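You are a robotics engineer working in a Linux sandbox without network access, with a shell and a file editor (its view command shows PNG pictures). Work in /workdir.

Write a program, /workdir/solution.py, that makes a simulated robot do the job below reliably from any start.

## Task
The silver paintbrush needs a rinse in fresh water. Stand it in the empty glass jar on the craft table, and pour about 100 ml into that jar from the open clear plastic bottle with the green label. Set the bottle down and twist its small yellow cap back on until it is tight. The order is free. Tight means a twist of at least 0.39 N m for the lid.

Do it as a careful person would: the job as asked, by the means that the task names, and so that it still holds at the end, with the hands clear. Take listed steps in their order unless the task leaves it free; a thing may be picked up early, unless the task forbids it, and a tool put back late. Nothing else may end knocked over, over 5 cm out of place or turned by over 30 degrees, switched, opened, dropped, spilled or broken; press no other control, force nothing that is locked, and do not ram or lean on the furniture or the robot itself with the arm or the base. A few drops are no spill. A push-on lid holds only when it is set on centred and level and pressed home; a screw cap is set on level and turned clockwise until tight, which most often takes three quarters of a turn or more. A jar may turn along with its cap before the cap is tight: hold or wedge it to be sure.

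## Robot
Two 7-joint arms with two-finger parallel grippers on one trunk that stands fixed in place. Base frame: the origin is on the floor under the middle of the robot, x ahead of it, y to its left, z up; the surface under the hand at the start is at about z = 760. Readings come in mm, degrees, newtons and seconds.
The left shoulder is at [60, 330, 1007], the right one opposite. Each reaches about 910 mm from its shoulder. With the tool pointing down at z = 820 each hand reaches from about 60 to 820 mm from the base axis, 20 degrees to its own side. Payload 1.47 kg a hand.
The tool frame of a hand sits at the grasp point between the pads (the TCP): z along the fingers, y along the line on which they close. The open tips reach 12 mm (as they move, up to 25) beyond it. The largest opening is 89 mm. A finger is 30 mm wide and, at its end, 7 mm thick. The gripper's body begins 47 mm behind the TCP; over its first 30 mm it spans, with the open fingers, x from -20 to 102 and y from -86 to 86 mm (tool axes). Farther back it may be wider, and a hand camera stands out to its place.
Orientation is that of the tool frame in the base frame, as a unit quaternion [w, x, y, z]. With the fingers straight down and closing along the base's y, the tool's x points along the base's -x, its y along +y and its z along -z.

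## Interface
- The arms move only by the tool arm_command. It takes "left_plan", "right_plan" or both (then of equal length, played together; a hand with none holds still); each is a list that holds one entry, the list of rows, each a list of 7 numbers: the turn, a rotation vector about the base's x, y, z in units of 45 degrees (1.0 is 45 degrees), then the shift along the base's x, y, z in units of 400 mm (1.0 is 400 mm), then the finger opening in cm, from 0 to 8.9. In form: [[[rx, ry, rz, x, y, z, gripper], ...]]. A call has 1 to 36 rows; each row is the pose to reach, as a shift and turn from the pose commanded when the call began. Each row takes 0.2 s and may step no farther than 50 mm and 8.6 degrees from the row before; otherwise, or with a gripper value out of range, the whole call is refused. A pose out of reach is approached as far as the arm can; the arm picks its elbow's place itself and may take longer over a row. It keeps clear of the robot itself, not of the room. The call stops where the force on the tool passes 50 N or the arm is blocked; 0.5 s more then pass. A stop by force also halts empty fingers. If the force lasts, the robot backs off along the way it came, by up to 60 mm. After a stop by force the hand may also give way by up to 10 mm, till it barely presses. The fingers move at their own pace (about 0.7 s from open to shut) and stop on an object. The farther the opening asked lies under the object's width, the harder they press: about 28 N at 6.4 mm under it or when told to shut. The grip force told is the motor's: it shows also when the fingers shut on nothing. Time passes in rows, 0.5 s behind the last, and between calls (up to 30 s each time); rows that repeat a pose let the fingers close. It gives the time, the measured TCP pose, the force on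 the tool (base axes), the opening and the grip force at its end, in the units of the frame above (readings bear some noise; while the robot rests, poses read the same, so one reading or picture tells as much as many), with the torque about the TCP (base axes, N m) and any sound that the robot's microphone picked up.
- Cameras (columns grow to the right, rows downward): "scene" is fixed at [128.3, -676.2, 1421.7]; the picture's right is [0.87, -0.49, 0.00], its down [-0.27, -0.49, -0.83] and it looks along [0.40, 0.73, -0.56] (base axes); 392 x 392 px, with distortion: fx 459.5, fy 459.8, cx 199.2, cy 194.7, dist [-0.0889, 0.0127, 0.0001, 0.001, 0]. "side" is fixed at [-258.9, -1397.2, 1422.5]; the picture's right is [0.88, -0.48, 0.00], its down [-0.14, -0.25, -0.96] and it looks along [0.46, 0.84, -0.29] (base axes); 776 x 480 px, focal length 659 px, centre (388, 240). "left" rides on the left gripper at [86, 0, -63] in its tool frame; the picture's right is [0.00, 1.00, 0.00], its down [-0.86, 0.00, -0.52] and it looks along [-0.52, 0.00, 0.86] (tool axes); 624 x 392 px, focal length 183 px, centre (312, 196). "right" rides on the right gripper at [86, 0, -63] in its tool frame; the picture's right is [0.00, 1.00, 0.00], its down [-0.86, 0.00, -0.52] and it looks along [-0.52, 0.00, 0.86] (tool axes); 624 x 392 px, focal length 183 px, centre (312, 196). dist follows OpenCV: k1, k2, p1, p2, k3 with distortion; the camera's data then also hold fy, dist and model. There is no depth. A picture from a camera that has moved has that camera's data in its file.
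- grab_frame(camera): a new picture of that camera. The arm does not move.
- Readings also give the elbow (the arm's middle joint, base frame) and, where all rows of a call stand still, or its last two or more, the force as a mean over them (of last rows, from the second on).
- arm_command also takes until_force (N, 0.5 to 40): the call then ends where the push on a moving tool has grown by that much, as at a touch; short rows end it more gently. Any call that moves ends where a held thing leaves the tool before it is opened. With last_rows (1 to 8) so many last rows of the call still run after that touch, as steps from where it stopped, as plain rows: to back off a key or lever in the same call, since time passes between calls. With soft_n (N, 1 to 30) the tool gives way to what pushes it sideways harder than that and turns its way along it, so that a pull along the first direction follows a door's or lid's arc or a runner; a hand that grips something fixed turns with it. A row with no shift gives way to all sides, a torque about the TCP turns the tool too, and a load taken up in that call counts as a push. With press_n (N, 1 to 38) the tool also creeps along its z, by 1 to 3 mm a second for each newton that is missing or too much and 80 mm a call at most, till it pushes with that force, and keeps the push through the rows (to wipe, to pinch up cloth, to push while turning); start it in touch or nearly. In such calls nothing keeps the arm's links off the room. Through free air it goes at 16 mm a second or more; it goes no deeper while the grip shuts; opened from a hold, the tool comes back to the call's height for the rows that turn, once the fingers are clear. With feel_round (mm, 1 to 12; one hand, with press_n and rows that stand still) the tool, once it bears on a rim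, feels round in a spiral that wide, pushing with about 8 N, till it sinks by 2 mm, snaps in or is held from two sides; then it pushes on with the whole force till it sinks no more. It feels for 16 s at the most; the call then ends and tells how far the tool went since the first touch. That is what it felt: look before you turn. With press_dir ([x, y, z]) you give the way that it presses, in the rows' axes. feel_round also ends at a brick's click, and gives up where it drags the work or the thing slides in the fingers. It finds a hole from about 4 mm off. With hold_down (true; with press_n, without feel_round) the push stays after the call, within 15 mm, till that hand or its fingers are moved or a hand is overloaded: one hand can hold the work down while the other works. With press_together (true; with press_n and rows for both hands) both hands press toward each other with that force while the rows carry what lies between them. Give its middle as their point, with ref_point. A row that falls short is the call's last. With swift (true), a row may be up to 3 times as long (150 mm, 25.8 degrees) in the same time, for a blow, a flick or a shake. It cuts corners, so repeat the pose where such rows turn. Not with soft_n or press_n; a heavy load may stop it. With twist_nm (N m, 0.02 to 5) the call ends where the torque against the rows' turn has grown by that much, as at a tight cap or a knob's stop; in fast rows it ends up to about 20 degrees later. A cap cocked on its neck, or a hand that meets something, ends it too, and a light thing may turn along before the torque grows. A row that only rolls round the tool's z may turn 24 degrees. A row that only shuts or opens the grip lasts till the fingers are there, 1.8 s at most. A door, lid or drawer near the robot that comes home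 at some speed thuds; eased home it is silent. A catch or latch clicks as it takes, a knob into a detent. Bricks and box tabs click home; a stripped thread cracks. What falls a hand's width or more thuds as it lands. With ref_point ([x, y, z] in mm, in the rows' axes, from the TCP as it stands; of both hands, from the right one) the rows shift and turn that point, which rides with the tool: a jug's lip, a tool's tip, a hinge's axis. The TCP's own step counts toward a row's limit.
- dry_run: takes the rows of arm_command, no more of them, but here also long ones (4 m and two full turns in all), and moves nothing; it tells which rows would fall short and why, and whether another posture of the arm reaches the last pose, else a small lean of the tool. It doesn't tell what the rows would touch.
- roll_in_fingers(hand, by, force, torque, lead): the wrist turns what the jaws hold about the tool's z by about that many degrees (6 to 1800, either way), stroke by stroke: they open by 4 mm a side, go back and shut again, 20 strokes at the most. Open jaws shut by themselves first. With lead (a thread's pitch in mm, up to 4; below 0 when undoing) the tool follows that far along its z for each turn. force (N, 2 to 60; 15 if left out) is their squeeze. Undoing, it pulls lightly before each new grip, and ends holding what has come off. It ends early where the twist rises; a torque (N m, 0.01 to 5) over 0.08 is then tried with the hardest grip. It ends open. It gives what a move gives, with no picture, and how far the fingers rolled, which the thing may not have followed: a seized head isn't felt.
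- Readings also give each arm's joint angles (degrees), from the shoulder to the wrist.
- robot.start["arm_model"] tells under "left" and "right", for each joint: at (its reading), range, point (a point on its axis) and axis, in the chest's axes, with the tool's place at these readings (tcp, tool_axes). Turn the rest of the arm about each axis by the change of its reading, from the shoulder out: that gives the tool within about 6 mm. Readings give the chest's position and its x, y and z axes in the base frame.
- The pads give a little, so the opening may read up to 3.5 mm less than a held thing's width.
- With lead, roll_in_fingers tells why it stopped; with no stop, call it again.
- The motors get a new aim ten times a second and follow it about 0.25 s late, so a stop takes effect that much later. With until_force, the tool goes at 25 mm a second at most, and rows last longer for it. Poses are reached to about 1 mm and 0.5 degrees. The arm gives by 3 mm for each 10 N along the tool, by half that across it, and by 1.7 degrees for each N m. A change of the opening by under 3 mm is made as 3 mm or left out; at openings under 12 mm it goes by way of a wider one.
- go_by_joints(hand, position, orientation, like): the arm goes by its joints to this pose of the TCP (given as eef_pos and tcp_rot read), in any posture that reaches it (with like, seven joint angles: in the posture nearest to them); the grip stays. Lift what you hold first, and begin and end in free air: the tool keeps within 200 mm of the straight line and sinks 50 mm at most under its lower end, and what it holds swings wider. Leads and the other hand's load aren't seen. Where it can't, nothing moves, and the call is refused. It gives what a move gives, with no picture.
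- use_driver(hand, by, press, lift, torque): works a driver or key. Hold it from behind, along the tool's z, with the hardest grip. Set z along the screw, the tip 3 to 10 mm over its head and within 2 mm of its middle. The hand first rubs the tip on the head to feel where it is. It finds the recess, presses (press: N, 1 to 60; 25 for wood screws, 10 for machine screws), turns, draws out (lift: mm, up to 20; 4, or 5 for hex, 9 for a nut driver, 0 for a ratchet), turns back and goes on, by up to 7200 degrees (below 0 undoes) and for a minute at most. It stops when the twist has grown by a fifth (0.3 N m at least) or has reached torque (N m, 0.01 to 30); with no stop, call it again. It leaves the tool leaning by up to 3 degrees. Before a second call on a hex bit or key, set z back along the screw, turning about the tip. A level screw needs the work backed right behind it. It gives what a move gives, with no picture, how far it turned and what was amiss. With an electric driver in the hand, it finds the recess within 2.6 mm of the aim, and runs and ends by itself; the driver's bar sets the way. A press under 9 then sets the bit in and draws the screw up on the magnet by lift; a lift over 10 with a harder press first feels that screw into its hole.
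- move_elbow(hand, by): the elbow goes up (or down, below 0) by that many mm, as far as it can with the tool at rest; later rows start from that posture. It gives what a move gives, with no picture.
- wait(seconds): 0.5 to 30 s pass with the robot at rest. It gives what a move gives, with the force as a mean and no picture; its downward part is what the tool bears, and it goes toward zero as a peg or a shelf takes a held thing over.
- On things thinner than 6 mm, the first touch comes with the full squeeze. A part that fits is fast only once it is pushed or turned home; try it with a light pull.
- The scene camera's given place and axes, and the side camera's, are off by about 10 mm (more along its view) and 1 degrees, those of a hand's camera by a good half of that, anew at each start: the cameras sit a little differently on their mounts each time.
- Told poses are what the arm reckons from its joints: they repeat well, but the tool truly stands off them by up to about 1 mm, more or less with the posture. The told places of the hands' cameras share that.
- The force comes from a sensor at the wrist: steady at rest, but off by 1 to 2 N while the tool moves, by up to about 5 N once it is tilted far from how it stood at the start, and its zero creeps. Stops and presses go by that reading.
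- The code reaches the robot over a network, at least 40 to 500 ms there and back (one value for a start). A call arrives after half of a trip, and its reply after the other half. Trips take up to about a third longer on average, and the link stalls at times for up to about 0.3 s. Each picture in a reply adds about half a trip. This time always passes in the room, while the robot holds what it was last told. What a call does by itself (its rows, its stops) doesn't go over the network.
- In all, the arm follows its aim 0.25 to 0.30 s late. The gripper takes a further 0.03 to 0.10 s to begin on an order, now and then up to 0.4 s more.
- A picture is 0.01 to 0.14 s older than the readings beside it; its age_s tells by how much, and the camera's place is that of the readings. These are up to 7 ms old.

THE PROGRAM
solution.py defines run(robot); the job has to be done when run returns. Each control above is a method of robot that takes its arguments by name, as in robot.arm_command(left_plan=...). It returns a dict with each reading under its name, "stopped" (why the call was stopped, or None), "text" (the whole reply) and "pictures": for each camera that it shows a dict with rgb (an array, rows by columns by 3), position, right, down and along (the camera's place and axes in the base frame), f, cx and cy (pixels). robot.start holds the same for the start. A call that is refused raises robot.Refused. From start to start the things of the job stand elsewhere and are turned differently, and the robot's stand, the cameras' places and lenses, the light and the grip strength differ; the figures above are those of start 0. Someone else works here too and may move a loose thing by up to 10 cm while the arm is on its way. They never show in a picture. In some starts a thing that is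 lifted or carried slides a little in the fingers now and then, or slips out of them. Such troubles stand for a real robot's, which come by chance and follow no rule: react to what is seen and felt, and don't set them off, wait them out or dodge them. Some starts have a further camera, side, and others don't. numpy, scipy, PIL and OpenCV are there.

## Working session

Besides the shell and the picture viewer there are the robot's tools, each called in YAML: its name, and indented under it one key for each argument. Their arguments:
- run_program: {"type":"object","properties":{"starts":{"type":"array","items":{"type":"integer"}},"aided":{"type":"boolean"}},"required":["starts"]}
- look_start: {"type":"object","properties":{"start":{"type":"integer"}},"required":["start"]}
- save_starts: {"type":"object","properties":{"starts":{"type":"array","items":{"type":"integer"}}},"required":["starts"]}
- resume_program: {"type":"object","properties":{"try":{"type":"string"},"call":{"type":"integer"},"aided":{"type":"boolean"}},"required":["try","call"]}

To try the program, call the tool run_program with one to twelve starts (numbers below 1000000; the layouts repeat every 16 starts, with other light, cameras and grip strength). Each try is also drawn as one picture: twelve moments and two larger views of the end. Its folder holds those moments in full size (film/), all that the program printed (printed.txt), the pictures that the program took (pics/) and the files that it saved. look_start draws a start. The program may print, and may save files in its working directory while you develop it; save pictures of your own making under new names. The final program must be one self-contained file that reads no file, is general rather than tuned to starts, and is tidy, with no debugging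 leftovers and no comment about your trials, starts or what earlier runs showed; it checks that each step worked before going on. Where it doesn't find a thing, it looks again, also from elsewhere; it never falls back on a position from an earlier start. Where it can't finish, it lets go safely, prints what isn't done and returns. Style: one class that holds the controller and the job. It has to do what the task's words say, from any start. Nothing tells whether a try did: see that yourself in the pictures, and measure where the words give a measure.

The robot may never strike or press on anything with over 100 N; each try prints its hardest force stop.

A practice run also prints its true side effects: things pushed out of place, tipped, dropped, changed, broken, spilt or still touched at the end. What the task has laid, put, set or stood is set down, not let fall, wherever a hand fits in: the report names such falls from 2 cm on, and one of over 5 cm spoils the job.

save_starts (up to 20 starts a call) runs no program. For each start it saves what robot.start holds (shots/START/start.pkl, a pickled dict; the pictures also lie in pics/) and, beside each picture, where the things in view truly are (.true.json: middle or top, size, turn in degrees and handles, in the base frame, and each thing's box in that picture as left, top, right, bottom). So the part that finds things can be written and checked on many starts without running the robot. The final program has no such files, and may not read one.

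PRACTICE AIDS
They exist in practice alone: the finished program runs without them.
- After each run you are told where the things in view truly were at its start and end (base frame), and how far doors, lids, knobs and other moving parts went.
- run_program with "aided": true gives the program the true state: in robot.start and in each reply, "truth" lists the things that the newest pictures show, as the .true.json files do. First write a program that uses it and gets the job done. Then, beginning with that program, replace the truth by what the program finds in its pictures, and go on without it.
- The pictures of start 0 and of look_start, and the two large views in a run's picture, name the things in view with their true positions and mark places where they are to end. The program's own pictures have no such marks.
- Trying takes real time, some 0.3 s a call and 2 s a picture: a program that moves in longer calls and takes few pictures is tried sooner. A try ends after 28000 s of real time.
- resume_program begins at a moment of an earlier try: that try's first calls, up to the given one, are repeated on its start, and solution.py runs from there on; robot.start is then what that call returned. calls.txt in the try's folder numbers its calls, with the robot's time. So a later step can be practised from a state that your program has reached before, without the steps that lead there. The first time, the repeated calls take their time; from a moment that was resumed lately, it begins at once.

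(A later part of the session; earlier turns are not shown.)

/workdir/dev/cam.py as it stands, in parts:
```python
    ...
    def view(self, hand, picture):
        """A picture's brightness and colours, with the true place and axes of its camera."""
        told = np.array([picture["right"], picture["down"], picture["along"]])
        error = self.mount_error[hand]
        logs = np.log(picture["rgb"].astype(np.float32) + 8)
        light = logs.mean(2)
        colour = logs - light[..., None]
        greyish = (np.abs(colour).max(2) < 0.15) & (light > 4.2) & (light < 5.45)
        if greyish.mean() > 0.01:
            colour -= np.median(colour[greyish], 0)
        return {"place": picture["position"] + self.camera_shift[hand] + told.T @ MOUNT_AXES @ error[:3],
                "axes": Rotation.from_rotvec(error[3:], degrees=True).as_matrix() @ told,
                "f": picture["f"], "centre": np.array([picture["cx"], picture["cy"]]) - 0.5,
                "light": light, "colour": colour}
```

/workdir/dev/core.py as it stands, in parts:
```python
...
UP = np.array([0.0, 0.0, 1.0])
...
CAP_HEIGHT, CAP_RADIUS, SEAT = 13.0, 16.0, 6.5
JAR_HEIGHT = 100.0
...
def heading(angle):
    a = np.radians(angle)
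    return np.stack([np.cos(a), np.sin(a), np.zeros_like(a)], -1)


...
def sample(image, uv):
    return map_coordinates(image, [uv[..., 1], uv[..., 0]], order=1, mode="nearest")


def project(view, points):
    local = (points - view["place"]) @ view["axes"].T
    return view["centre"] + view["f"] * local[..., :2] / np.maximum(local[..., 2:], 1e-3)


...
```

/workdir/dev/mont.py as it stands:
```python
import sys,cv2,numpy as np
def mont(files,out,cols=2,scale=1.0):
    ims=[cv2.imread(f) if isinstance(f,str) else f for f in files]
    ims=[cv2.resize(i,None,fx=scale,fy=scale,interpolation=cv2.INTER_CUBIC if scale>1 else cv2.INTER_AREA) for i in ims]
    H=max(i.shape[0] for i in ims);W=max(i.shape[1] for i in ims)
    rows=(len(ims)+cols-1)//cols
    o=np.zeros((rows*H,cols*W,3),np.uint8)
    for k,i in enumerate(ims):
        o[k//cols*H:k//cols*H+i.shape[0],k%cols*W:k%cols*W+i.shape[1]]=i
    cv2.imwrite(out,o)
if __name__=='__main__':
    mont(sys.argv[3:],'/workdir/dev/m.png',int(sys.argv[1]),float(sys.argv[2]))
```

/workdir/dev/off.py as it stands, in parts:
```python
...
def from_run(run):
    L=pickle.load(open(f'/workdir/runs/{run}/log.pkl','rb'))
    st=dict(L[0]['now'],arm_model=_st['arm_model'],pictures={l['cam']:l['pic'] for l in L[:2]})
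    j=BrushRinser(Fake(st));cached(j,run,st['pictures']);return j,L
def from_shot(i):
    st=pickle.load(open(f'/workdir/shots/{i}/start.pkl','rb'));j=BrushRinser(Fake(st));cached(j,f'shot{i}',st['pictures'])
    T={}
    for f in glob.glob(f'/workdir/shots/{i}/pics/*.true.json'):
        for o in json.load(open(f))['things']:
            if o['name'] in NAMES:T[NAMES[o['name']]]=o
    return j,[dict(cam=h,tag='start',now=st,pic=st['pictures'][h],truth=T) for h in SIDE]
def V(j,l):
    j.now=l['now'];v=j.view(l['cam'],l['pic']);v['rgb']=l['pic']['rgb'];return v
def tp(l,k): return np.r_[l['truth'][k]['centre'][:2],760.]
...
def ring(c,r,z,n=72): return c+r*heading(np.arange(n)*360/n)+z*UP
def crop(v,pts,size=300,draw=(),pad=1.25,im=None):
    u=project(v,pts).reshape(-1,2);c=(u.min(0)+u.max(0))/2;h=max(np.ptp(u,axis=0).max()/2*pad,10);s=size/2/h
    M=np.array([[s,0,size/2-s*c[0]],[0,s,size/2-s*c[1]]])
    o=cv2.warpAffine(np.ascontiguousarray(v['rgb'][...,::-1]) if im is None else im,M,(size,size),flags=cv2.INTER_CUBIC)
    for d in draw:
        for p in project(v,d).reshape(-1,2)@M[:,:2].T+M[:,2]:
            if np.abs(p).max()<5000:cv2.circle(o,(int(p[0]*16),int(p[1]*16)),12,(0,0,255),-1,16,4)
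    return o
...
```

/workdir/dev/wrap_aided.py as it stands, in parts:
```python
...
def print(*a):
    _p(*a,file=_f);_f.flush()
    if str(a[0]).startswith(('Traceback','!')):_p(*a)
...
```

```bash
cd /workdir/dev; for s in 0 5 9 12; do echo == $s; grep -E "^(DOSE|AFTER|MOVED|SEAT|REFUSED|Trace)|level [0-9]+\.[0-9]+ 0" ../runs/012_start$s/out.txt | grep -v LOOK | tr '\n' '|' | sed 's/   level/L/g' | sed -E 's/(0\.[0-9]{3})[0-9]+/\1/g' | cut -c1-2500; echo; done; grep -n -B12 -A12 "MOVED jar" ../runs/012_start9/out.txt | cut -c1-200
```

```text
== 0
L 16.5 0.005|DOSE 56.0 37.6 0 0.0 -3.2|L 49.75 0.006|DOSE 59.0 40.0 0 0.0 -3.0|L 9.25 0.005|DOSE 62.0 42.3 0 0.0 -3.0|L 14.25 0.008|DOSE 65.0 44.6 0 0.0 -2.8|L 16.25 0.007|DOSE 68.0 47.0 0 0.0 -2.9|L 16.5 0.007|DOSE 71.0 49.4 0 0.0 -3.1|L 50.75 0.006|DOSE 74.0 51.7 0 0.0 -3.4|L 50.25 0.006|DOSE 75.5 54.1 0 0.0 -2.8|L 49.75 0.006|DOSE 77.0 56.5 0 0.0 -3.2|L 9.0 0.005|DOSE 78.5 58.8 0 0.0 -3.5|L 8.75 0.005|DOSE 80.0 61.2 0 0.0 -3.5|L 50.0 0.005|DOSE 81.5 63.6 0 0.0 -2.8|L 49.5 0.006|DOSE 83.0 65.9 0 0.0 -3.0|L 50.0 0.006|DOSE 84.5 68.3 0 0.0 -3.2|L 50.0 0.006|DOSE 86.0 70.6 0 0.0 -3.2|L 49.75 0.008|DOSE 87.5 73.0 0 0.0 -3.2|L 50.25 0.006|DOSE 89.0 75.4 0 0.0 -3.1|L 8.0 0.044|DOSE 90.5 77.7 15 3.2 -3.3|L 8.25 0.079|DOSE 91.2 79.1 16 4.4 -3.2|L 10.0 0.092|DOSE 91.2 80.4 25 3.7 -3.1|L 10.75 0.102|DOSE 91.9 81.8 29 4.7 -2.8|L 13.5 0.107|DOSE 91.9 83.1 43 6.5 -2.7|L 13.0 0.100|DOSE 91.9 84.4 40 4.4 -2.6|L 14.25 0.116|DOSE 91.9 85.8 47 1.4 -2.5|L 16.25 0.114|DOSE 92.60000000000001 87.1 57 6.1 -2.7|L 17.25 0.117|DOSE 92.60000000000001 88.5 62 5.6 -2.6|L 17.5 0.116|DOSE 92.60000000000001 89.8 63 2.3 -2.6|L 17.5 0.109|DOSE 93.30000000000001 91.2 63 0.5 -2.7|L 19.75 0.117|DOSE 94.00000000000001 92.6 74 4.0 -2.3|L 21.75 0.110|DOSE 94.00000000000001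 94.0 84 7.6 -2.2|L 23.5 0.123|DOSE 94.00000000000001 95.3 93 7.0 -2.1|L 24.0 0.132|AFTER 95.57000000000001|L 24.0 0.132|AFTER 95.57000000000001|MOVED bottle 13.038404810405298|SEAT [-0.5  0.1 -5.9]|

== 5
L 47.75 0.016|DOSE 56.0 46.1 0 0.0 -3.9|L 47.75 0.015|DOSE 59.0 48.8 0 0.0 -4.1|L 54.75 0.011|DOSE 62.0 51.5 0 0.0 -3.9|L 40.25 0.012|DOSE 65.0 54.1 0 0.0 -3.7|L 39.25 0.011|DOSE 68.0 56.8 0 0.0 -3.8|L 54.75 0.009|DOSE 71.0 59.5 0 0.0 -3.9|L 10.75 0.008|DOSE 74.0 62.1 0 0.0 -4.1|L 54.75 0.008|DOSE 75.5 64.7 0 0.0 -4.1|L 38.0 0.007|DOSE 77.0 67.4 0 0.0 -4.0|L 38.0 0.011|DOSE 78.5 70.2 0 0.0 -3.9|L 10.75 0.031|DOSE 80.0 72.8 0 0.0 -4.0|L 11.75 0.078|DOSE 81.5 75.5 34 6.4 -3.7|L 13.5 0.076|DOSE 81.5 77.2 43 9.7 -3.7|L 15.25 0.092|DOSE 81.5 78.8 52 5.3 -3.8|L 16.25 0.082|DOSE 81.5 80.6 57 4.1 -3.7|L 16.5 0.085|DOSE 81.5 82.2 58 1.8 -3.8|L 18.25 0.074|DOSE 82.2 83.9 67 3.0 -3.5|L 19.0 0.098|DOSE 82.9 85.5 70 3.8 -3.1|L 20.75 0.083|DOSE 83.60000000000001 87.2 79 3.8 -3.7|L 23.25 0.092|DOSE 84.30000000000001 88.9 92 6.3 -3.4|L 24.0 0.096|DOSE 84.30000000000001 90.5 96 5.0 -3.2|L 25.75 0.092|AFTER 104.3725|L 25.75 0.093|AFTER 104.3725|SEAT [-0.2 -0.2 -6.8]|

== 9
MOVED jar 68.00735254367721|L 48.25 0.035|DOSE 56.0 139.0 0 0.0 -3.4|L 48.0 0.034|DOSE 59.0 142.3 0 0.0 -3.2|L 48.25 0.036|DOSE 62.0 145.4 0 0.0 -3.3|L 48.0 0.035|DOSE 65.0 148.5 0 0.0 -3.2|L 48.0 0.035|DOSE 68.0 151.5 0 0.0 -3.1|L 48.25 0.037|DOSE 71.0 154.7 0 0.0 -3.3|L 48.0 0.036|DOSE 74.0 157.7 0 0.0 -3.2|L 48.0 0.034|DOSE 75.5 160.8 0 0.0 -3.2|L 48.0 0.036|DOSE 77.0 163.8 0 0.0 -3.2|L 48.25 0.034|DOSE 78.5 166.8 0 0.0 -3.1|L 48.25 0.034|DOSE 80.0 169.9 0 0.0 -3.1|L 48.25 0.034|DOSE 81.5 172.9 0 0.0 -3.2|L 45.75 0.040|DOSE 83.0 176.0 205 33.6 -3.0|L 11.5 0.056|AFTER 32.695|L 14.0 0.062|AFTER 45.27|MOVED bottle 14.0|SEAT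 [-0.5 -0.2 -6.5]|

== 12
L 8.0 0.018|DOSE 56.0 42.5 0 0.0 -3.1|L 8.0 0.016|DOSE 59.0 45.1 0 0.0 -2.9|L 8.0 0.018|DOSE 62.0 47.7 0 0.0 -3.3|L 8.25 0.013|DOSE 65.0 50.4 0 0.0 -3.2|L 8.0 0.015|DOSE 68.0 53.0 0 0.0 -3.2|L 8.0 0.014|DOSE 71.0 55.6 0 0.0 -3.0|L 8.0 0.015|DOSE 74.0 58.3 0 0.0 -3.2|L 8.0 0.014|DOSE 75.5 60.9 0 0.0 -3.5|L 7.75 0.016|DOSE 77.0 63.5 0 0.0 -3.5|L 7.75 0.014|DOSE 78.5 66.1 0 0.0 -3.6|L 8.0 0.013|DOSE 80.0 68.8 0 0.0 -3.4|L 8.0 0.015|DOSE 81.5 71.4 0 0.0 -3.5|L 8.0 0.014|DOSE 83.0 74.0 0 0.0 -3.4|L 8.0 0.016|DOSE 84.5 76.6 0 0.0 -3.2|L 8.0 0.014|DOSE 86.0 79.3 0 0.0 -3.3|L 8.0 0.014|DOSE 87.5 81.9 0 0.0 -3.3|L 8.75 0.036|DOSE 89.0 84.5 0 0.0 -3.3|L 12.75 0.024|DOSE 90.5 87.2 0 0.0 -3.3|L 12.5 0.106|DOSE 92.0 89.8 38 7.1 -2.7|L 15.0 0.129|DOSE 92.0 91.4 50 12.0 -2.7|L 16.25 0.123|DOSE 92.0 93.0 57 5.9 -2.4|L 17.0 0.125|DOSE 92.0 94.7 60 3.0 -2.4|L 18.0 0.114|DOSE 92.7 96.3 65 2.7 -2.5|L 20.0 0.118|DOSE 93.4 97.9 75 4.7 -2.6|L 21.75 0.115|DOSE 93.4 99.6 84 5.7 -2.6|L 23.0 0.117|DOSE 93.4 101.2 91 4.6 -2.6|L 23.5 0.114|DOSE 93.4 102.9 93 2.7 -2.6|L 24.75 0.116|DOSE 94.10000000000001 104.5 99 2.7 -2.4|L 25.25 0.131|AFTER 101.8575|L 25.25 0.131|AFTER 101.8575|MOVED bottle 21.587033144922902|SEAT [-0.4  0.  -6.3]|

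23-INHAND [23.4  0.1 -7.2]
24-   LOOK 8 left again jar
25-19 arm r 31.4 [290.4, -122.0, 981.8] F [0.1, 0.1, -3.7] w 60.0   
26-      T bottle [293.0, -126.0, 1006.0] yaw 127.0 tilt 0
27-20 go_ l 37.6 [323.6, 2.4, 1050.2] F [0.4, -0.6, -0.4] w 88.8   (array([ 62.5,  -0.3, -44.4, 125.5,  64.7,  96.4, -66.7]), array([ 63.9,  -0.3, -45.7, 125.4,  64.5,  96.2, -66.7]))
28-21 dry_run every row is in reach
29-22 arm l 40.6 [323.9, 2.8, 828.3] F [0.5, -0.5, -0.5] w 88.8   
30-      T jar [256.0, -132.0, 810.0] yaw -157.0 tilt 0
31-   LOOK 9 right bottle in hand
32-   LOOK 10 left bottle in other hand
33-INHAND [23.1  0.4 -7.6]
34-   LOOK 11 left again jar
35:MOVED jar 68.00735254367721
36-26 arm l 45.3 [324.7, 2.3, 1049.5] F [0.3, -0.7, 0.1] w 88.8   
37-27 go_ l 48.3 [310.1, 420.6, 1149.9] F [0.3, 0.0, 0.2] w 88.8   (array([  56.7,  -65.6,  -43.1,  114.2,  -18.6,  108.5, -157.4]), array([  75.7,  -80.9,  -37.9,  112.4,  -29.4,  117.7, -139.3]))
38-28 dry_run every row is in reach
39-29 arm r 52.2 [555.2, -35.0, 981.7] F [0.0, 0.2, -3.8] w 60.0   
40-      T bottle [555.0, -40.0, 1006.0] yaw 97.0 tilt 0
41-30 arm r 60.6 [555.5, -34.7, 842.7] F [0.3, 0.6, -2.7] w 60.0 stopped in row 36 (right hand): the force on the tool changed by as much as was asked; the  
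42-      T bottle [555.0, -40.0, 867.0] yaw 97.0 tilt 0
43-31 arm r 62.2 [555.5, -34.7, 842.7] F [0.1, 0.5, -0.1] w 88.8   
44-32 arm r 64.2 [555.0, -119.6, 887.8] F [0.1, 0.6, 0.1] w 88.8   
45-33 arm r 66.2 [555.0, -119.6, 1092.9] F [0.0, 0.4, 0.0] w 88.8   
46-   LOOK 12 right again bottle
47-35 go_ r 69.3 [554.8, -118.5, 1092.3] F [-0.1, 0.4, 0.2] w 88.8   (array([108.6, -70.2, -82.8, 119.1,  14.4,  41.6, -87.5]), array([108.5, -69.3, -83.1, 119.1,  15.8,  41.9, -88.7]))
```

```bash
cd /workdir/dev; cat > lv2.py <<'E'
from off import *
ims=[]
for s in (0,5,9,12):
    j,L=from_run(f'012_start{s}');I=[i for i,l in enumerate(L) if l['tag'].startswith('level')]
    pick={0:(0,17,19,24,-1),5:(0,10,11,15,-1),9:(0,11,12,13,-1),12:(0,16,17,18,-1)}[s]
    for k in pick:
        l=L[I[k]];v=V(j,l);c=tp(l,'jar');ims.append(crop(v,np.r_[ring(c,43,0),ring(c,43,130)],300,[],1.1))
mont(ims,'m.png',5,1)
E
python lv2.py
```

```text
(no output)
```

View /workdir/dev/m.png

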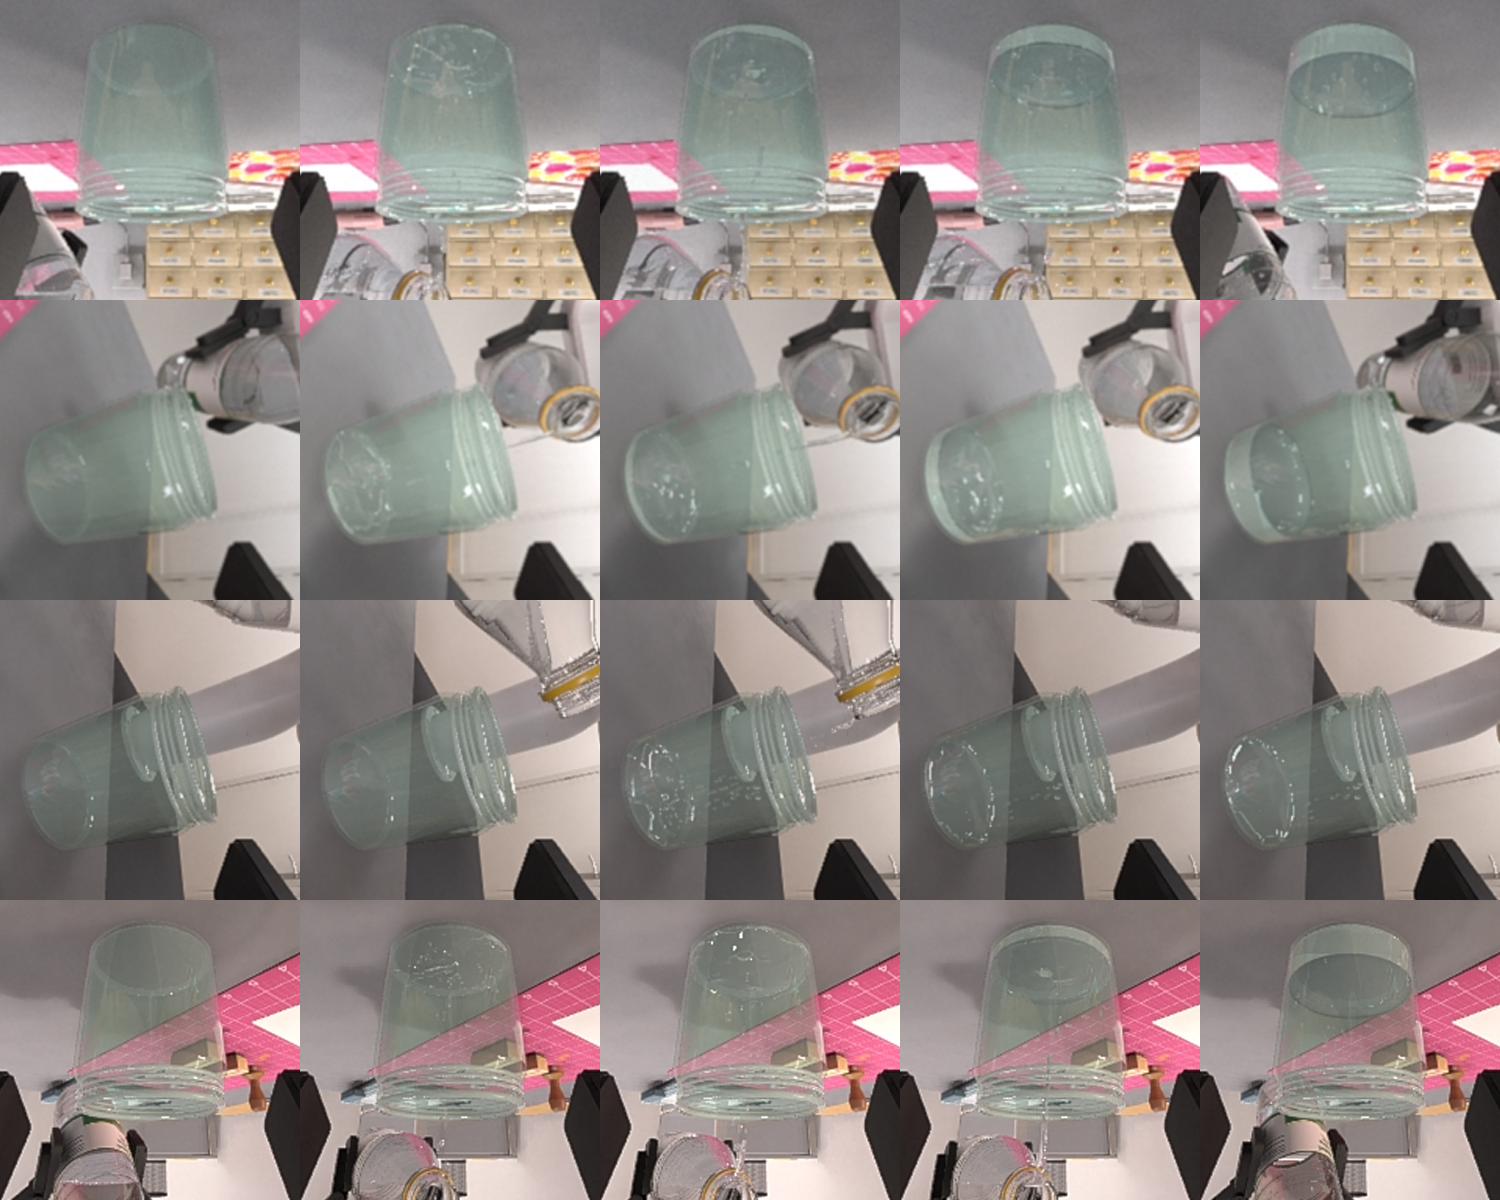

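```bash
cd /workdir/dev; cat > lv3.py <<'E'
from off import *
ims=[]
for s in (0,5,9,12):
    j,L=from_run(f'012_start{s}');I=[i for i,l in enumerate(L) if l['tag'].startswith('level')]
    rows=[[],[],[]]
    for k in I:
        l=L[k];v=V(j,l);c=tp(l,'jar')
        if k==I[0]:e=v['light']
        g=gaussian_filter(v['light']-e,0.5)
        z=np.arange(45,0,-0.25)[:,None,None]*UP;d=v['place']-c;a=np.degrees(np.arctan2(d[1],d[0]))
        near=c+39.5*heading(a+np.arange(-50,51,2.))+z;far=c-39.5*heading(a+np.arange(-60,61,2.))+z
        for r,P in zip(rows,(near,far)):r.append(np.median(sample(g,project(v,P)),1))
    im=np.vstack([np.array(r).T for r in rows[:2]])
    ims.append(cv2.cvtColor(cv2.resize(np.clip(128+im*600,0,255).astype(np.uint8),(600,500),interpolation=cv2.INTER_NEAREST),8))
    d=np.clip(128+g*400,0,255).astype(np.uint8)
    ims.append(crop(v,np.r_[ring(c,43,0),ring(c,43,60)],500,[],1.1,cv2.cvtColor(d,8)))
mont(ims,'m.png',4,0.75)
E
python lv3.py
```

```text
(no output)
```

View /workdir/dev/m.png

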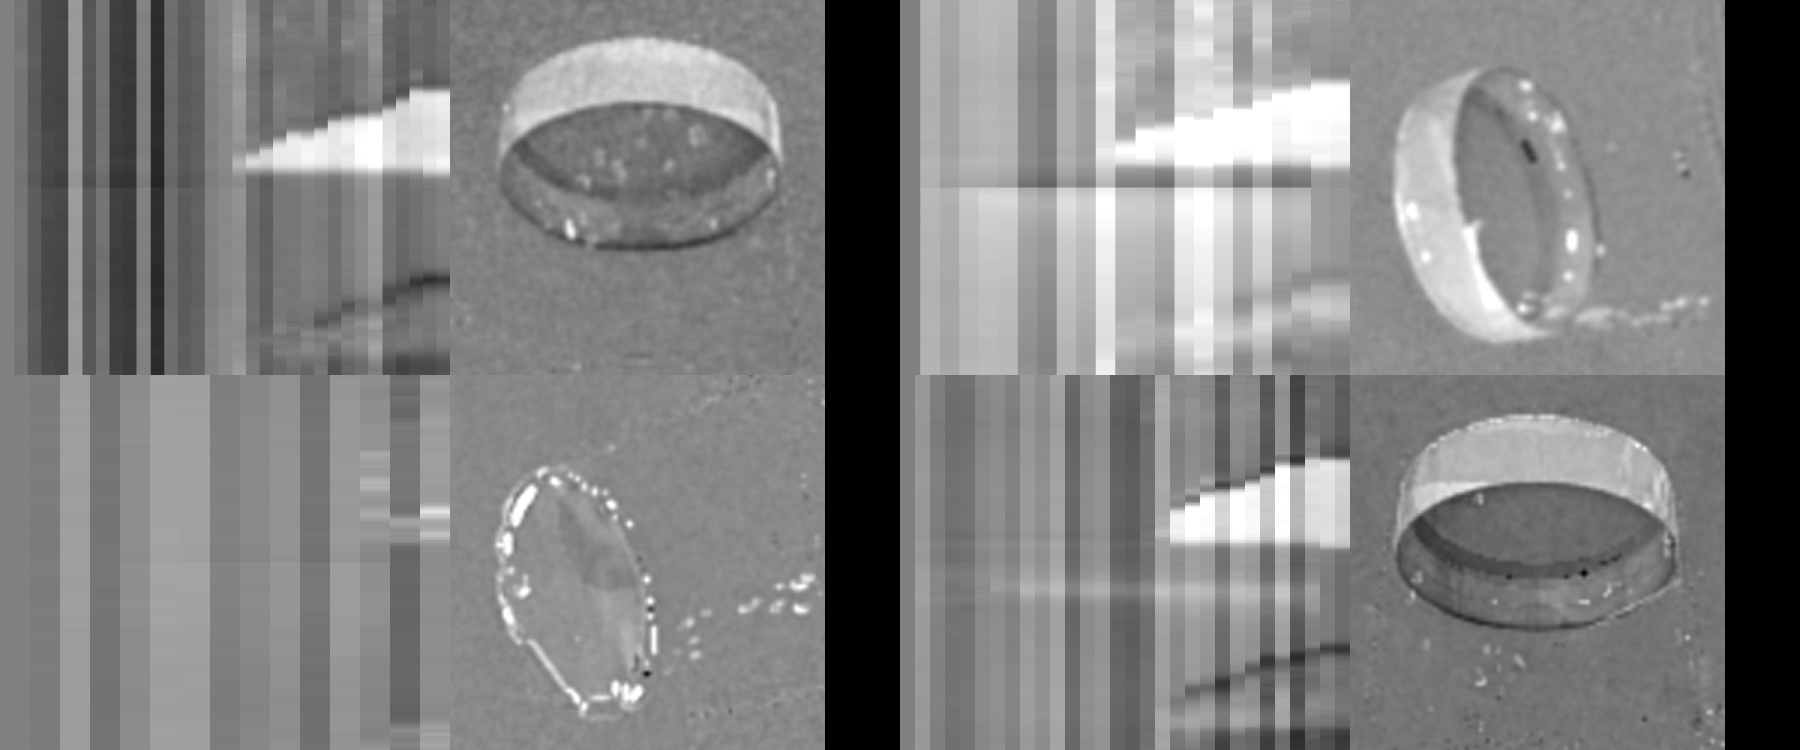

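```bash
cd /workdir/dev
cat > st.py <<'E'
from off import *
R=[]
for i in range(36):
    j,L=from_shot(i)
    for l in L:
        v=V(j,l);C=v['colour'];rg=C[...,0]-C[...,1];gb=C[...,1]-C[...,2]
        def m(P):
            u=project(v,P);return [np.median(sample(x,u)) for x in (rg,gb,v['light'])]
        R.append(m(ring(tp(l,'cap'),8,13))+m(ring(tp(l,'bottle'),15,200))+m(ring(tp(l,'jar'),25,50)))
R=np.array(R)
for q in (0,3,10,50,90,97,100):print(q,np.percentile(R,q,axis=0))
ims=[]
for i,h in ((1,0),(9,1),(12,0),(20,1)):
    j,L=from_shot(i);v=V(j,L[h]);C=v['colour'];rg=C[...,0]-C[...,1];gb=C[...,1]-C[...,2]
    g=lambda x:cv2.cvtColor(np.clip(x*255,0,255).astype(np.uint8),8)[:290,60:620]
    ims+=[np.ascontiguousarray(v['rgb'][:290,60:620,::-1]),g(0.5-rg*2),g(0.2+gb*0.7)]
mont(ims,'m.png',3,1)
E
python st.py
```

```text
0 [-0.04 -0.01  4.59 -0.01 -0.02  3.84 -0.11  0.01  4.56]
3 [-0.02  0.    4.68  0.04  0.02  3.99 -0.1   0.01  4.61]
10 [ 0.19  0.85  4.72  0.06  0.05  4.7  -0.09  0.01  4.66]
50 [ 0.2   1.03  4.83  0.1   0.13  4.92 -0.07  0.03  4.93]
90 [ 0.21  1.14  4.99  0.12  0.23  5.19 -0.04  0.05  5.1 ]
97 [ 0.21  1.17  5.04  0.18  0.26  5.25 -0.04  0.06  5.17]
100 [ 0.22  1.19  5.18  0.22  0.28  5.29 -0.03  0.06  5.26]
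```

View /workdir/dev/m.png

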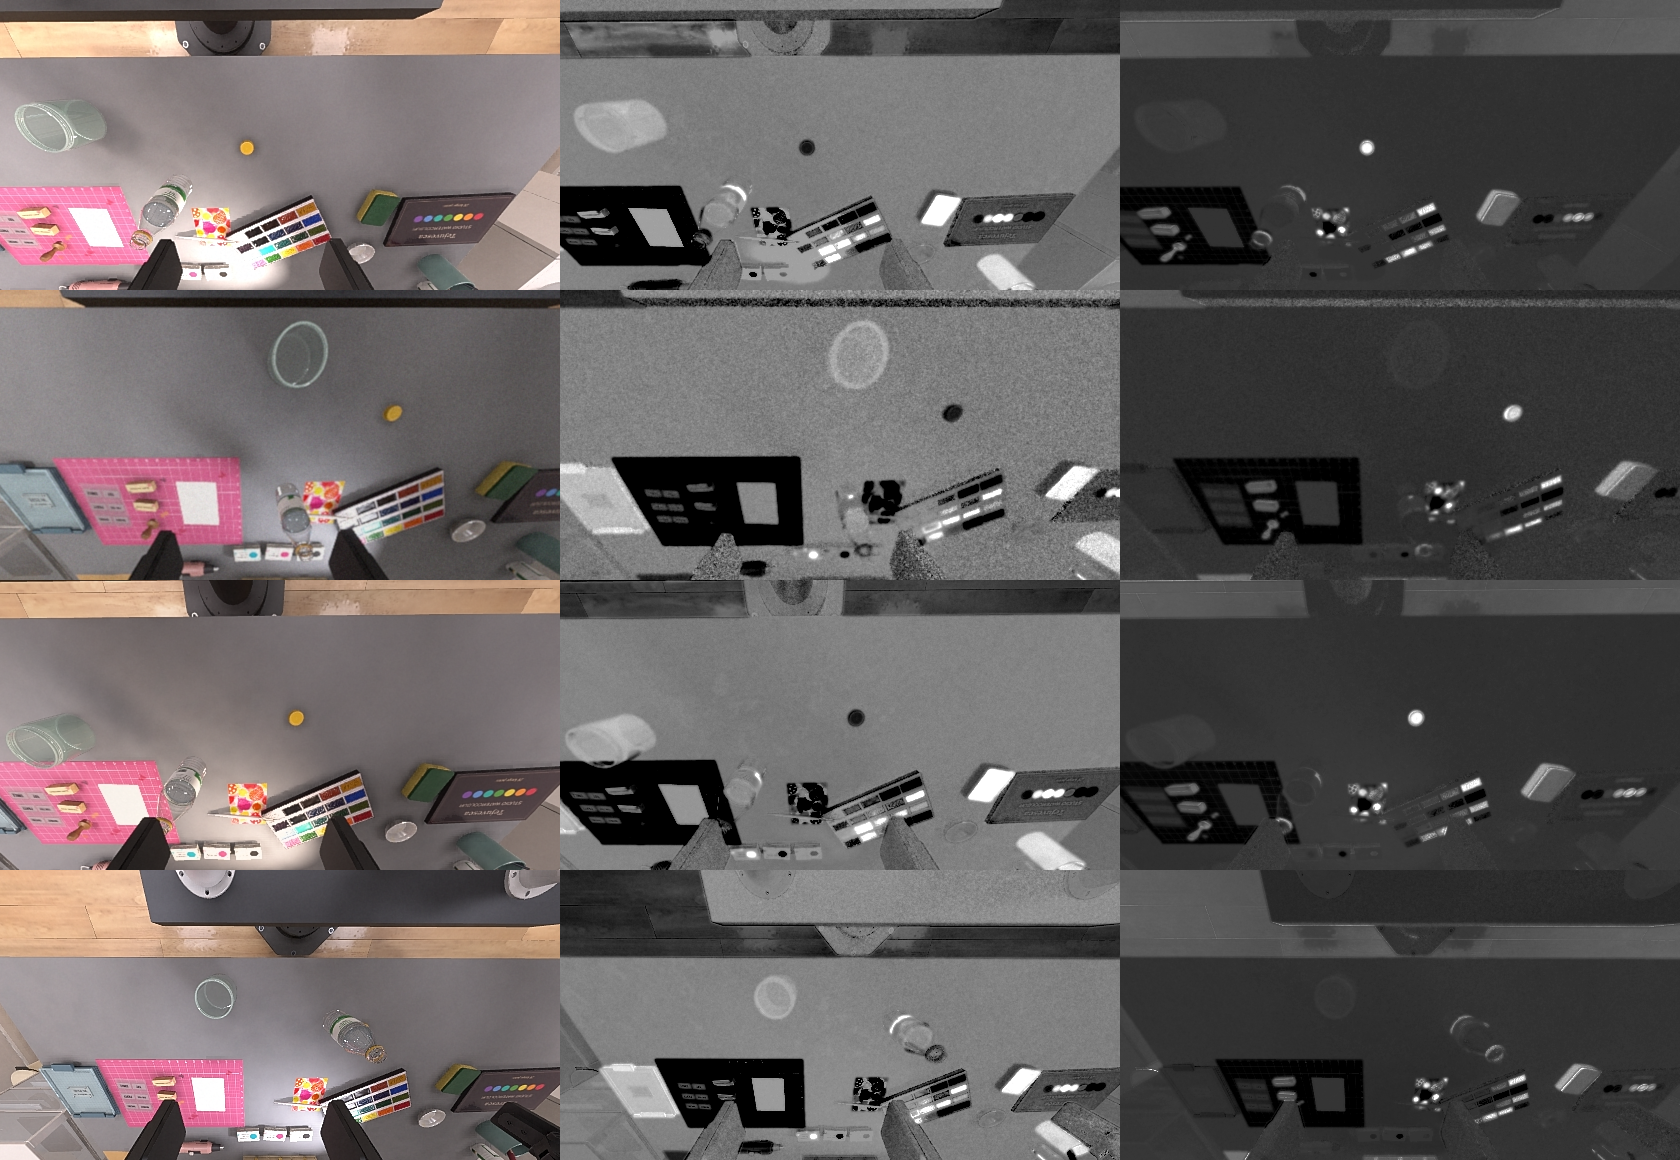

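```bash
cd /workdir/dev; python - <<'E'
s=open('cam.py').read()
s=s.replace('''        return {"place"''','''        green = gaussian_filter(colour[..., 1] - colour[..., 0], 0.7)
        yellow = gaussian_filter(colour[..., 1] - colour[..., 2], 0.6)
        golden = np.interp(-green / np.maximum(yellow, 0.1), [0.03, 0.1, 0.4, 0.6], [0, 1, 1, 0])
        return {"place"''').replace('''"light": light, "colour": colour}''','''"light": light, "green": green, "yellow": yellow,
                "gold": golden * np.clip((yellow - 0.1) / 0.6, 0, 1)}''')
open('cam.py','w').write(s)
E
cat > see.py <<'E'

    # ---------------------------------------------------------------- finding things

    @staticmethod
    def read(view, layer, points):
        """A layer of the view at points in the room; not a number outside the picture."""
        uv = project(view, points)
        return map_coordinates(view[layer], [uv[..., 1], uv[..., 0]], order=1, cval=np.nan)

    @staticmethod
    def outline(view, places, radius, low, high):
        """Points round the silhouettes of upright cylinders."""
        toward = view["place"] - places
        facing = np.degrees(np.arctan2(toward[:, 1:2], toward[:, :1]))
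        seen = np.degrees(np.arccos(np.minimum(radius / np.hypot(toward[:, :1], toward[:, 1:2]), 1)))
        arc, side = np.linspace(-0.9, 0.9, 10), np.linspace(0.2, 0.8, 3)
        angles = facing + np.hstack([seen * arc, 180 + (180 - seen) * arc, seen * np.repeat([1, -1], 3)])
        heights = low + (high - low) * np.r_[0 * arc, 0 * arc + 1, side, side]
        return places[:, None] + radius * heading(angles) + heights[:, None] * UP

    def edge(self, view, layer, places, radius, low, high, margin):
        """A layer just inside and just outside the silhouettes of upright cylinders."""
        return [self.read(view, layer, self.outline(view, places, radius + m, low - m, high + m))
                for m in (-margin, margin)]

    def match_jar(self, view, places, margin):
        inside, outside = self.edge(view, "green", places, 41.5, 2, JAR_HEIGHT, margin)
        tint = np.clip((inside - outside) / 0.06, -1, 1) * np.interp(inside, [0.16, 0.25], [1, 0])
        return np.nan_to_num(tint).mean(1)

    def match_cap(self, view, places, margin, low=0, high=CAP_HEIGHT):
        inside, outside = self.edge(view, "gold", places, CAP_RADIUS, low, high, margin)
        core = self.read(view, "gold", self.outline(view, places, CAP_RADIUS / 2, low + 3, high - 3))
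        return np.nan_to_num(inside - outside).mean(1) * np.nan_to_num(core).mean(1)

    def match_bottle(self, view, places, margin):
        circle = heading(np.arange(0, 360, 18))
        collar, round_it, within = (self.read(view, "yellow", places[:, None] + radius * circle + 199.5 * UP)
                                    for radius in (15, 19 + margin, 5))
        rise = np.minimum(collar - round_it, collar - within)
        return np.nan_to_num(np.clip(rise / 0.15, -1, 1)).mean(1)

    def best_place(self, match, views, middle, reach, coarse):
        """The place on the table where a thing fits the views best, and how well it fits."""
        for step in (coarse, coarse / 3, 0.4):
            xs, ys = (np.arange(-half, half + 0.01, step) for half in np.broadcast_to(reach, 2))
            places = middle + np.stack(np.meshgrid(xs, ys, 0), -1).reshape(-1, 3)
            fits = []
            for view in views:
                margin = max(0.7 * step, 1.2 * np.linalg.norm(middle - view["place"]) / view["f"])
                fits.append(np.concatenate([match(view, part, min(margin, 6))
                                            for part in np.array_split(places, len(places) // 5000 + 1)]))
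            best = np.sum(fits, 0).argmax()
            middle, reach = places[best], 1.4 * step
        return middle, np.array(fits)[:, best]
E
cat > ev1.py <<'E'
from off import *
import sys
name=sys.argv[1];step={'jar':8,'cap':6,'bottle':3}[name]
for i in range(36):
    j,L=from_shot(i);vs=[V(j,l) for l in L];m=getattr(j,'match_'+name);t=time.time()
    p,f=j.best_place(m,vs,np.array([450.,0,760]),(280,600),step);c=tp(L[0],name);t=time.time()-t
    def m2(v,P,mg):return m(v,P,mg)*(np.linalg.norm(P-c,axis=1)>40)
    q,g=j.best_place(m2,vs,np.array([450.,0,760]),(280,600),step)
    print(i,(p-c)[:2],f,'  false',q[:2].round(),g,round(t,1),'!!!' if np.linalg.norm(p-c)>6 else '')
E
(python ev1.py jar > j.txt; python ev1.py cap > c.txt) & python ev1.py bottle > b.txt; wait; paste <(cut -c1-75 j.txt) <(cut -c1-75 c.txt) <(cut -c1-80 b.txt)
```

```text
0 [-0.4 -0.4] [0.94 0.99]   false [ 557. -350.] [0.43 0.78] 0.1 	0 [ 0.8 -0.8] [0.84 0.85]   false [686. 207.] [0.56 0.72] 0.3 	0 [-0.6 -1.6] [0.44 0.68]   false [496.  75.] [-0.03  0.52] 0.7 
1 [-0.2  -0.33] [0.99 0.89]   false [ 599. -319.] [0.58 0.73] 0.1 	1 [-0.4  0. ] [0.89 0.87]   false [572. 288.] [0.4  0.37] 0.3 	1 [-2.   1.6] [0.56 0.23]   false [441. 311.] [0.31 0.38] 0.6 
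2 [-0.27 -0.13] [0.99 0.84]   false [ 548. -323.] [0.59 0.81] 0.1 	2 [ 0.  -0.4] [0.91 0.92]   false [519. 283.] [0.62 0.28] 0.3 	2 [ 0.6 -1.4] [0.59 0.81]   false [432. 540.] [0.42 0.  ] 0.6 
3 [-0.13  0.33] [0.96 0.89]   false [ 549. -373.] [0.49 0.85] 0.1 	3 [ 0.4 -0.8] [0.88 0.97]   false [691. 206.] [0.48 0.54] 0.3 	3 [ 2.4 -3.2] [0.05 0.97]   false [478. -51.] [0.2  0.25] 0.7 
4 [-0.67  0.47] [0.82 0.93]   false [ 598. -362.] [0.52 0.69] 0.1 	4 [-0.8  0. ] [0.91 0.  ]   false [531. 402.] [0.14 0.58] 0.3 	4 [0. 0.] [0.73 0.93]   false [495. 411.] [0.44 0.  ] 0.6 
5 [-0.6  -0.93] [0.92 0.93]   false [ 541. -350.] [0.44 0.73] 0.1 	5 [ 0.8 -1.6] [0.86 0.88]   false [690. 203.] [0.63 0.62] 0.3 	5 [ 0.4 -1.4] [0.64 0.67]   false [433. 398.] [0.4 0. ] 0.7 
6 [ 0.27 -0.53] [0.68 0.88]   false [ 550. -365.] [0.67 0.9 ] 0.1 	6 [-0.4 -0.8] [0.83 0.91]   false [686. 210.] [0.42 0.4 ] 0.3 	6 [-0.4 -1.4] [0.64 0.87]   false [471.  43.] [-0.08  0.53] 0.6 
7 [-0.8 -1.2] [0.97 0.84]   false [ 596. -495.] [0.39 0.62] 0.1 	7 [ 0. -2.] [0.87 0.88]   false [534. 446.] [0.26 0.64] 0.3 	7 [-1.6 -2. ] [0.57 0.78]   false [431. 283.] [0.32 0.23] 0.7 
8 [0.87 1.33] [0.9 0.9]   false [ 556. -262.] [0.38 0.88] 0.1 	8 [2. 0.] [0.84 0.82]   false [691. 308.] [0.42 0.69] 0.3 	8 [ 0.6 -1.4] [0.6  0.74]   false [501. 158.] [0.09 0.51] 0.7 
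9 [0.33 0.93] [0.95 0.86]   false [ 553. -263.] [0.5  0.88] 0.1 	9 [ 0.8 -1.6] [0.87 0.95]   false [690. 306.] [0.62 0.54] 0.3 	9 [-3.4 -1.4] [0.08 0.67]   false [428. 462.] [0.44 0.  ] 0.6 
10 [-1.13 -0.13] [0.91 0.86]   false [ 552. -274.] [0.51 0.88] 0.1 	10 [-0.4 -1.2] [0.92 0.95]   false [687. 306.] [0.68 0.73] 0.3 	10 [-0.4 -0.4] [0.72 0.8 ]   false [488. 128.] [-0.07  0.52] 0.6 
11 [ 0.33 -0.13] [0.89 0.94]   false [ 611. -313.] [0.64 0.83] 0.1 	11 [-0.4 -0.4] [0.9  0.84]   false [572. 286.] [0.42 0.35] 0.3 	11 [-2.4  3. ] [0.86 0.1 ]   false [529. 116.] [-0.02  0.53] 0.6 
12 [-2.8   1.33] [0.93 0.93]   false [ 598. -265.] [0.38 0.89] 0.1 	12 [-1.6 -1.6] [0.87 0.84]   false [570. 339.] [0.42 0.38] 0.3 	12 [-5.6  2.2] [0.51 0.28]   false [520. 143.] [-0.07  0.53] 0.6 !!!
13 [-1.2   0.93] [1.   0.85]   false [ 578. -348.] [0.32 0.75] 0.1 	13 [-1.6  0.4] [0.82 0.89]   false [568. 240.] [0.51 0.51] 0.3 	13 [ 0.  -0.8] [0.45 0.91]   false [450. 269.] [0.15 0.36] 0.6 
14 [ 0.93 -0.13] [0.99 0.91]   false [ 551. -365.] [0.56 0.85] 0.1 	14 [2. 0.] [0.9 0. ]   false [688. 210.] [0.46 0.55] 0.3 	14 [ 1.  -0.6] [0.65 0.83]   false [439. 423.] [0.5 0. ] 0.6 
15 [ 0.47 -2.13] [0.81 0.89]   false [ 553. -262.] [0.51 0.75] 0.1 	15 [336.  139.6] [0.56 0.58]   false [686. 310.] [0.56 0.58] 0.3 !!!	15 [-1.6  0.6] [0.79 0.5 ]   false [430. 512.] [0.42 0.  ] 0.6 
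16 [ 0.4  -0.13] [0.92 0.88]   false [ 559. -369.] [0.55 0.68] 0.1 	16 [ 0.4 -1.2] [0.86 0.92]   false [523. 236.] [0.4  0.47] 0.3 	16 [-0.4 -1. ] [0.6  0.83]   false [416. 172.] [0.4  0.04] 0.6 
17 [-1.4   0.07] [0.97 0.77]   false [ 581. -311.] [0.35 0.89] 0.1 	17 [-1.2 -1.2] [0.87 0.92]   false [532. 453.] [0.12 0.56] 0.3 	17 [-3.   1.6] [0.71 0.26]   false [428. 302.] [0.11 0.39] 0.6 
18 [-1.87  3.33] [0.95 0.81]   false [ 548. -472.] [0.53 0.84] 0.1 	18 [0.  1.6] [0.82 0.86]   false [524. 280.] [0.33 0.47] 0.3 	18 [-0.4  0.4] [0.64 0.9 ]   false [501. 158.] [-0.01  0.5 ] 0.6 
19 [ 0.93 -0.47] [0.99 0.91]   false [ 553. -370.] [0.59 0.87] 0.1 	19 [ 0.  -1.6] [0.91 0.91]   false [687. 211.] [0.57 0.61] 0.3 	19 [ 1.  -3.4] [0.   0.94]   false [473.  37.] [0.13 0.43] 0.7 
20 [0.13 0.87] [0.87 0.82]   false [ 602. -363.] [0.54 0.89] 0.1 	20 [-1.2  0. ] [0.87 0.  ]   false [576. 236.] [0.25 0.5 ] 0.3 	20 [-0.4 -0.4] [0.61 0.69]   false [443. 392.] [0.35 0.  ] 0.6 
21 [-0.2   1.47] [0.88 0.9 ]   false [ 547. -363.] [0.52 0.85] 0.1 	21 [0. 0.] [0.88 0.92]   false [687. 206.] [0.63 0.58] 0.3 	21 [ 0. -1.] [0.73 0.95]   false [210. -42.] [0.25 0.29] 0.7 
22 [-0.93  0.67] [0.59 0.85]   false [ 550. -363.] [0.53 0.87] 0.2 	22 [-1.2  0.4] [0.86 0.83]   false [686. 210.] [0.6  0.56] 0.3 	22 [-0.8 -0.8] [0.56 0.82]   false [470.  42.] [-0.01  0.46] 0.6 
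23 [-0.8   1.47] [0.98 0.83]   false [ 600. -309.] [0.38 0.85] 0.1 	23 [-1.2 -0.4] [0.84 0.92]   false [571. 289.] [0.4  0.32] 0.3 	23 [-2.  1.] [0.69 0.74]   false [457. 428.] [0.41 0.  ] 0.6 
24 [-1.13  2.93] [0.9  0.95]   false [ 552. -244.] [0.53 0.68] 0.1 	24 [-1.2 -0.4] [0.87 0.9 ]   false [685. 308.] [0.47 0.5 ] 0.3 	24 [-1.4 -2.4] [0.58 0.9 ]   false [407. 141.] [0.15 0.38] 0.6 
25 [1.13 0.93] [0.9  0.88]   false [ 563. -264.] [0.5  0.87] 0.1 	25 [0.  0.4] [0.84 0.86]   false [688. 311.] [0.49 0.65] 0.3 	25 [-1.4  2. ] [0.4  0.53]   false [414. 269.] [0.18 0.27] 0.6 
26 [-0.33 -0.53] [0.95 0.83]   false [ 553. -265.] [0.55 0.78] 0.1 	26 [-1.2 -1.6] [0.84 0.95]   false [686. 310.] [0.62 0.71] 0.3 	26 [ 0.2 -1.4] [0.69 0.82]   false [ 215. -110.] [0.24 0.23] 0.6 
27 [ 1.13 -0.13] [0.94 0.88]   false [ 603. -312.] [0.54 0.54] 0.1 	27 [ 0.  -0.4] [0.9  0.89]   false [570. 289.] [0.56 0.38] 0.3 	27 [-2.6  1.2] [0.68 0.57]   false [444. 325.] [0.24 0.29] 0.6 
28 [0.67 1.73] [0.85 0.84]   false [ 583. -281.] [0.44 0.84] 0.1 	28 [ 0.  -1.6] [0.87 0.97]   false [586. 491.] [0.23 0.65] 0.3 	28 [-2.4  1. ] [0.71 0.39]   false [464. 464.] [0.43 0.  ] 0.6 
29 [-0.53  0.93] [0.97 0.78]   false [ 596. -364.] [0.55 0.92] 0.1 	29 [-1.2 -0.8] [0.85 0.92]   false [572. 236.] [0.37 0.27] 0.3 	29 [-0.6 -0.4] [0.75 0.76]   false [513.  58.] [-0.04  0.49] 0.6 
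30 [-1.33 -1.2 ] [0.99 0.88]   false [ 553. -359.] [0.55 0.82] 0.1 	30 [176.4 156.8] [0.33 0.59]   false [526. 227.] [0.33 0.59] 0.3 !!!	30 [-0.8 -1.4] [0.65 0.83]   false [ 725. -155.] [0.18 0.24] 0.6 
31 [-0.33  1.2 ] [0.78 0.88]   false [ 551. -256.] [0.59 0.74] 0.1 	31 [0.4 1.6] [0.87 0.66]   false [686. 308.] [0.64 0.74] 0.3 	31 [-1.8  2.4] [0.12 0.4 ]   false [389. 354.] [0.41 0.01] 0.6 
32 [0.4  1.07] [0.98 0.91]   false [ 556. -360.] [0.49 0.84] 0.1 	32 [0.8 0. ] [0.88 0.9 ]   false [522. 236.] [0.56 0.53] 0.3 	32 [-0.8 -0.4] [0.72 0.72]   false [417. 296.] [0.37 0.18] 0.6 
33 [-0.6   0.07] [0.95 0.81]   false [ 599. -317.] [0.47 0.76] 0.1 	33 [-1.2 -0.4] [0.87 0.94]   false [569. 289.] [0.42 0.4 ] 0.3 	33 [-2.4  0.6] [0.67 0.29]   false [471. 453.] [0.43 0.  ] 0.6 
34 [ 0.13 -2.  ] [0.85 1.  ]   false [ 559. -302.] [0.57 0.62] 0.1 	34 [173.6 157.6] [0.44 0.5 ]   false [524. 278.] [0.44 0.5 ] 0.3 !!!	34 [ 1.  -1.4] [0.58 0.7 ]   false [500. 132.] [-0.02  0.52] 0.6 
35 [-0.93 -0.47] [0.93 0.81]   false [ 551. -398.] [0.32 0.84] 0.1 	35 [ 0.8 -1.2] [0.87 0.92]   false [688. 209.] [0.45 0.51] 0.3 	35 [ 1.6 -4.4] [0.07 0.96]   false [456. 378.] [0.37 0.  ] 0.6 
```

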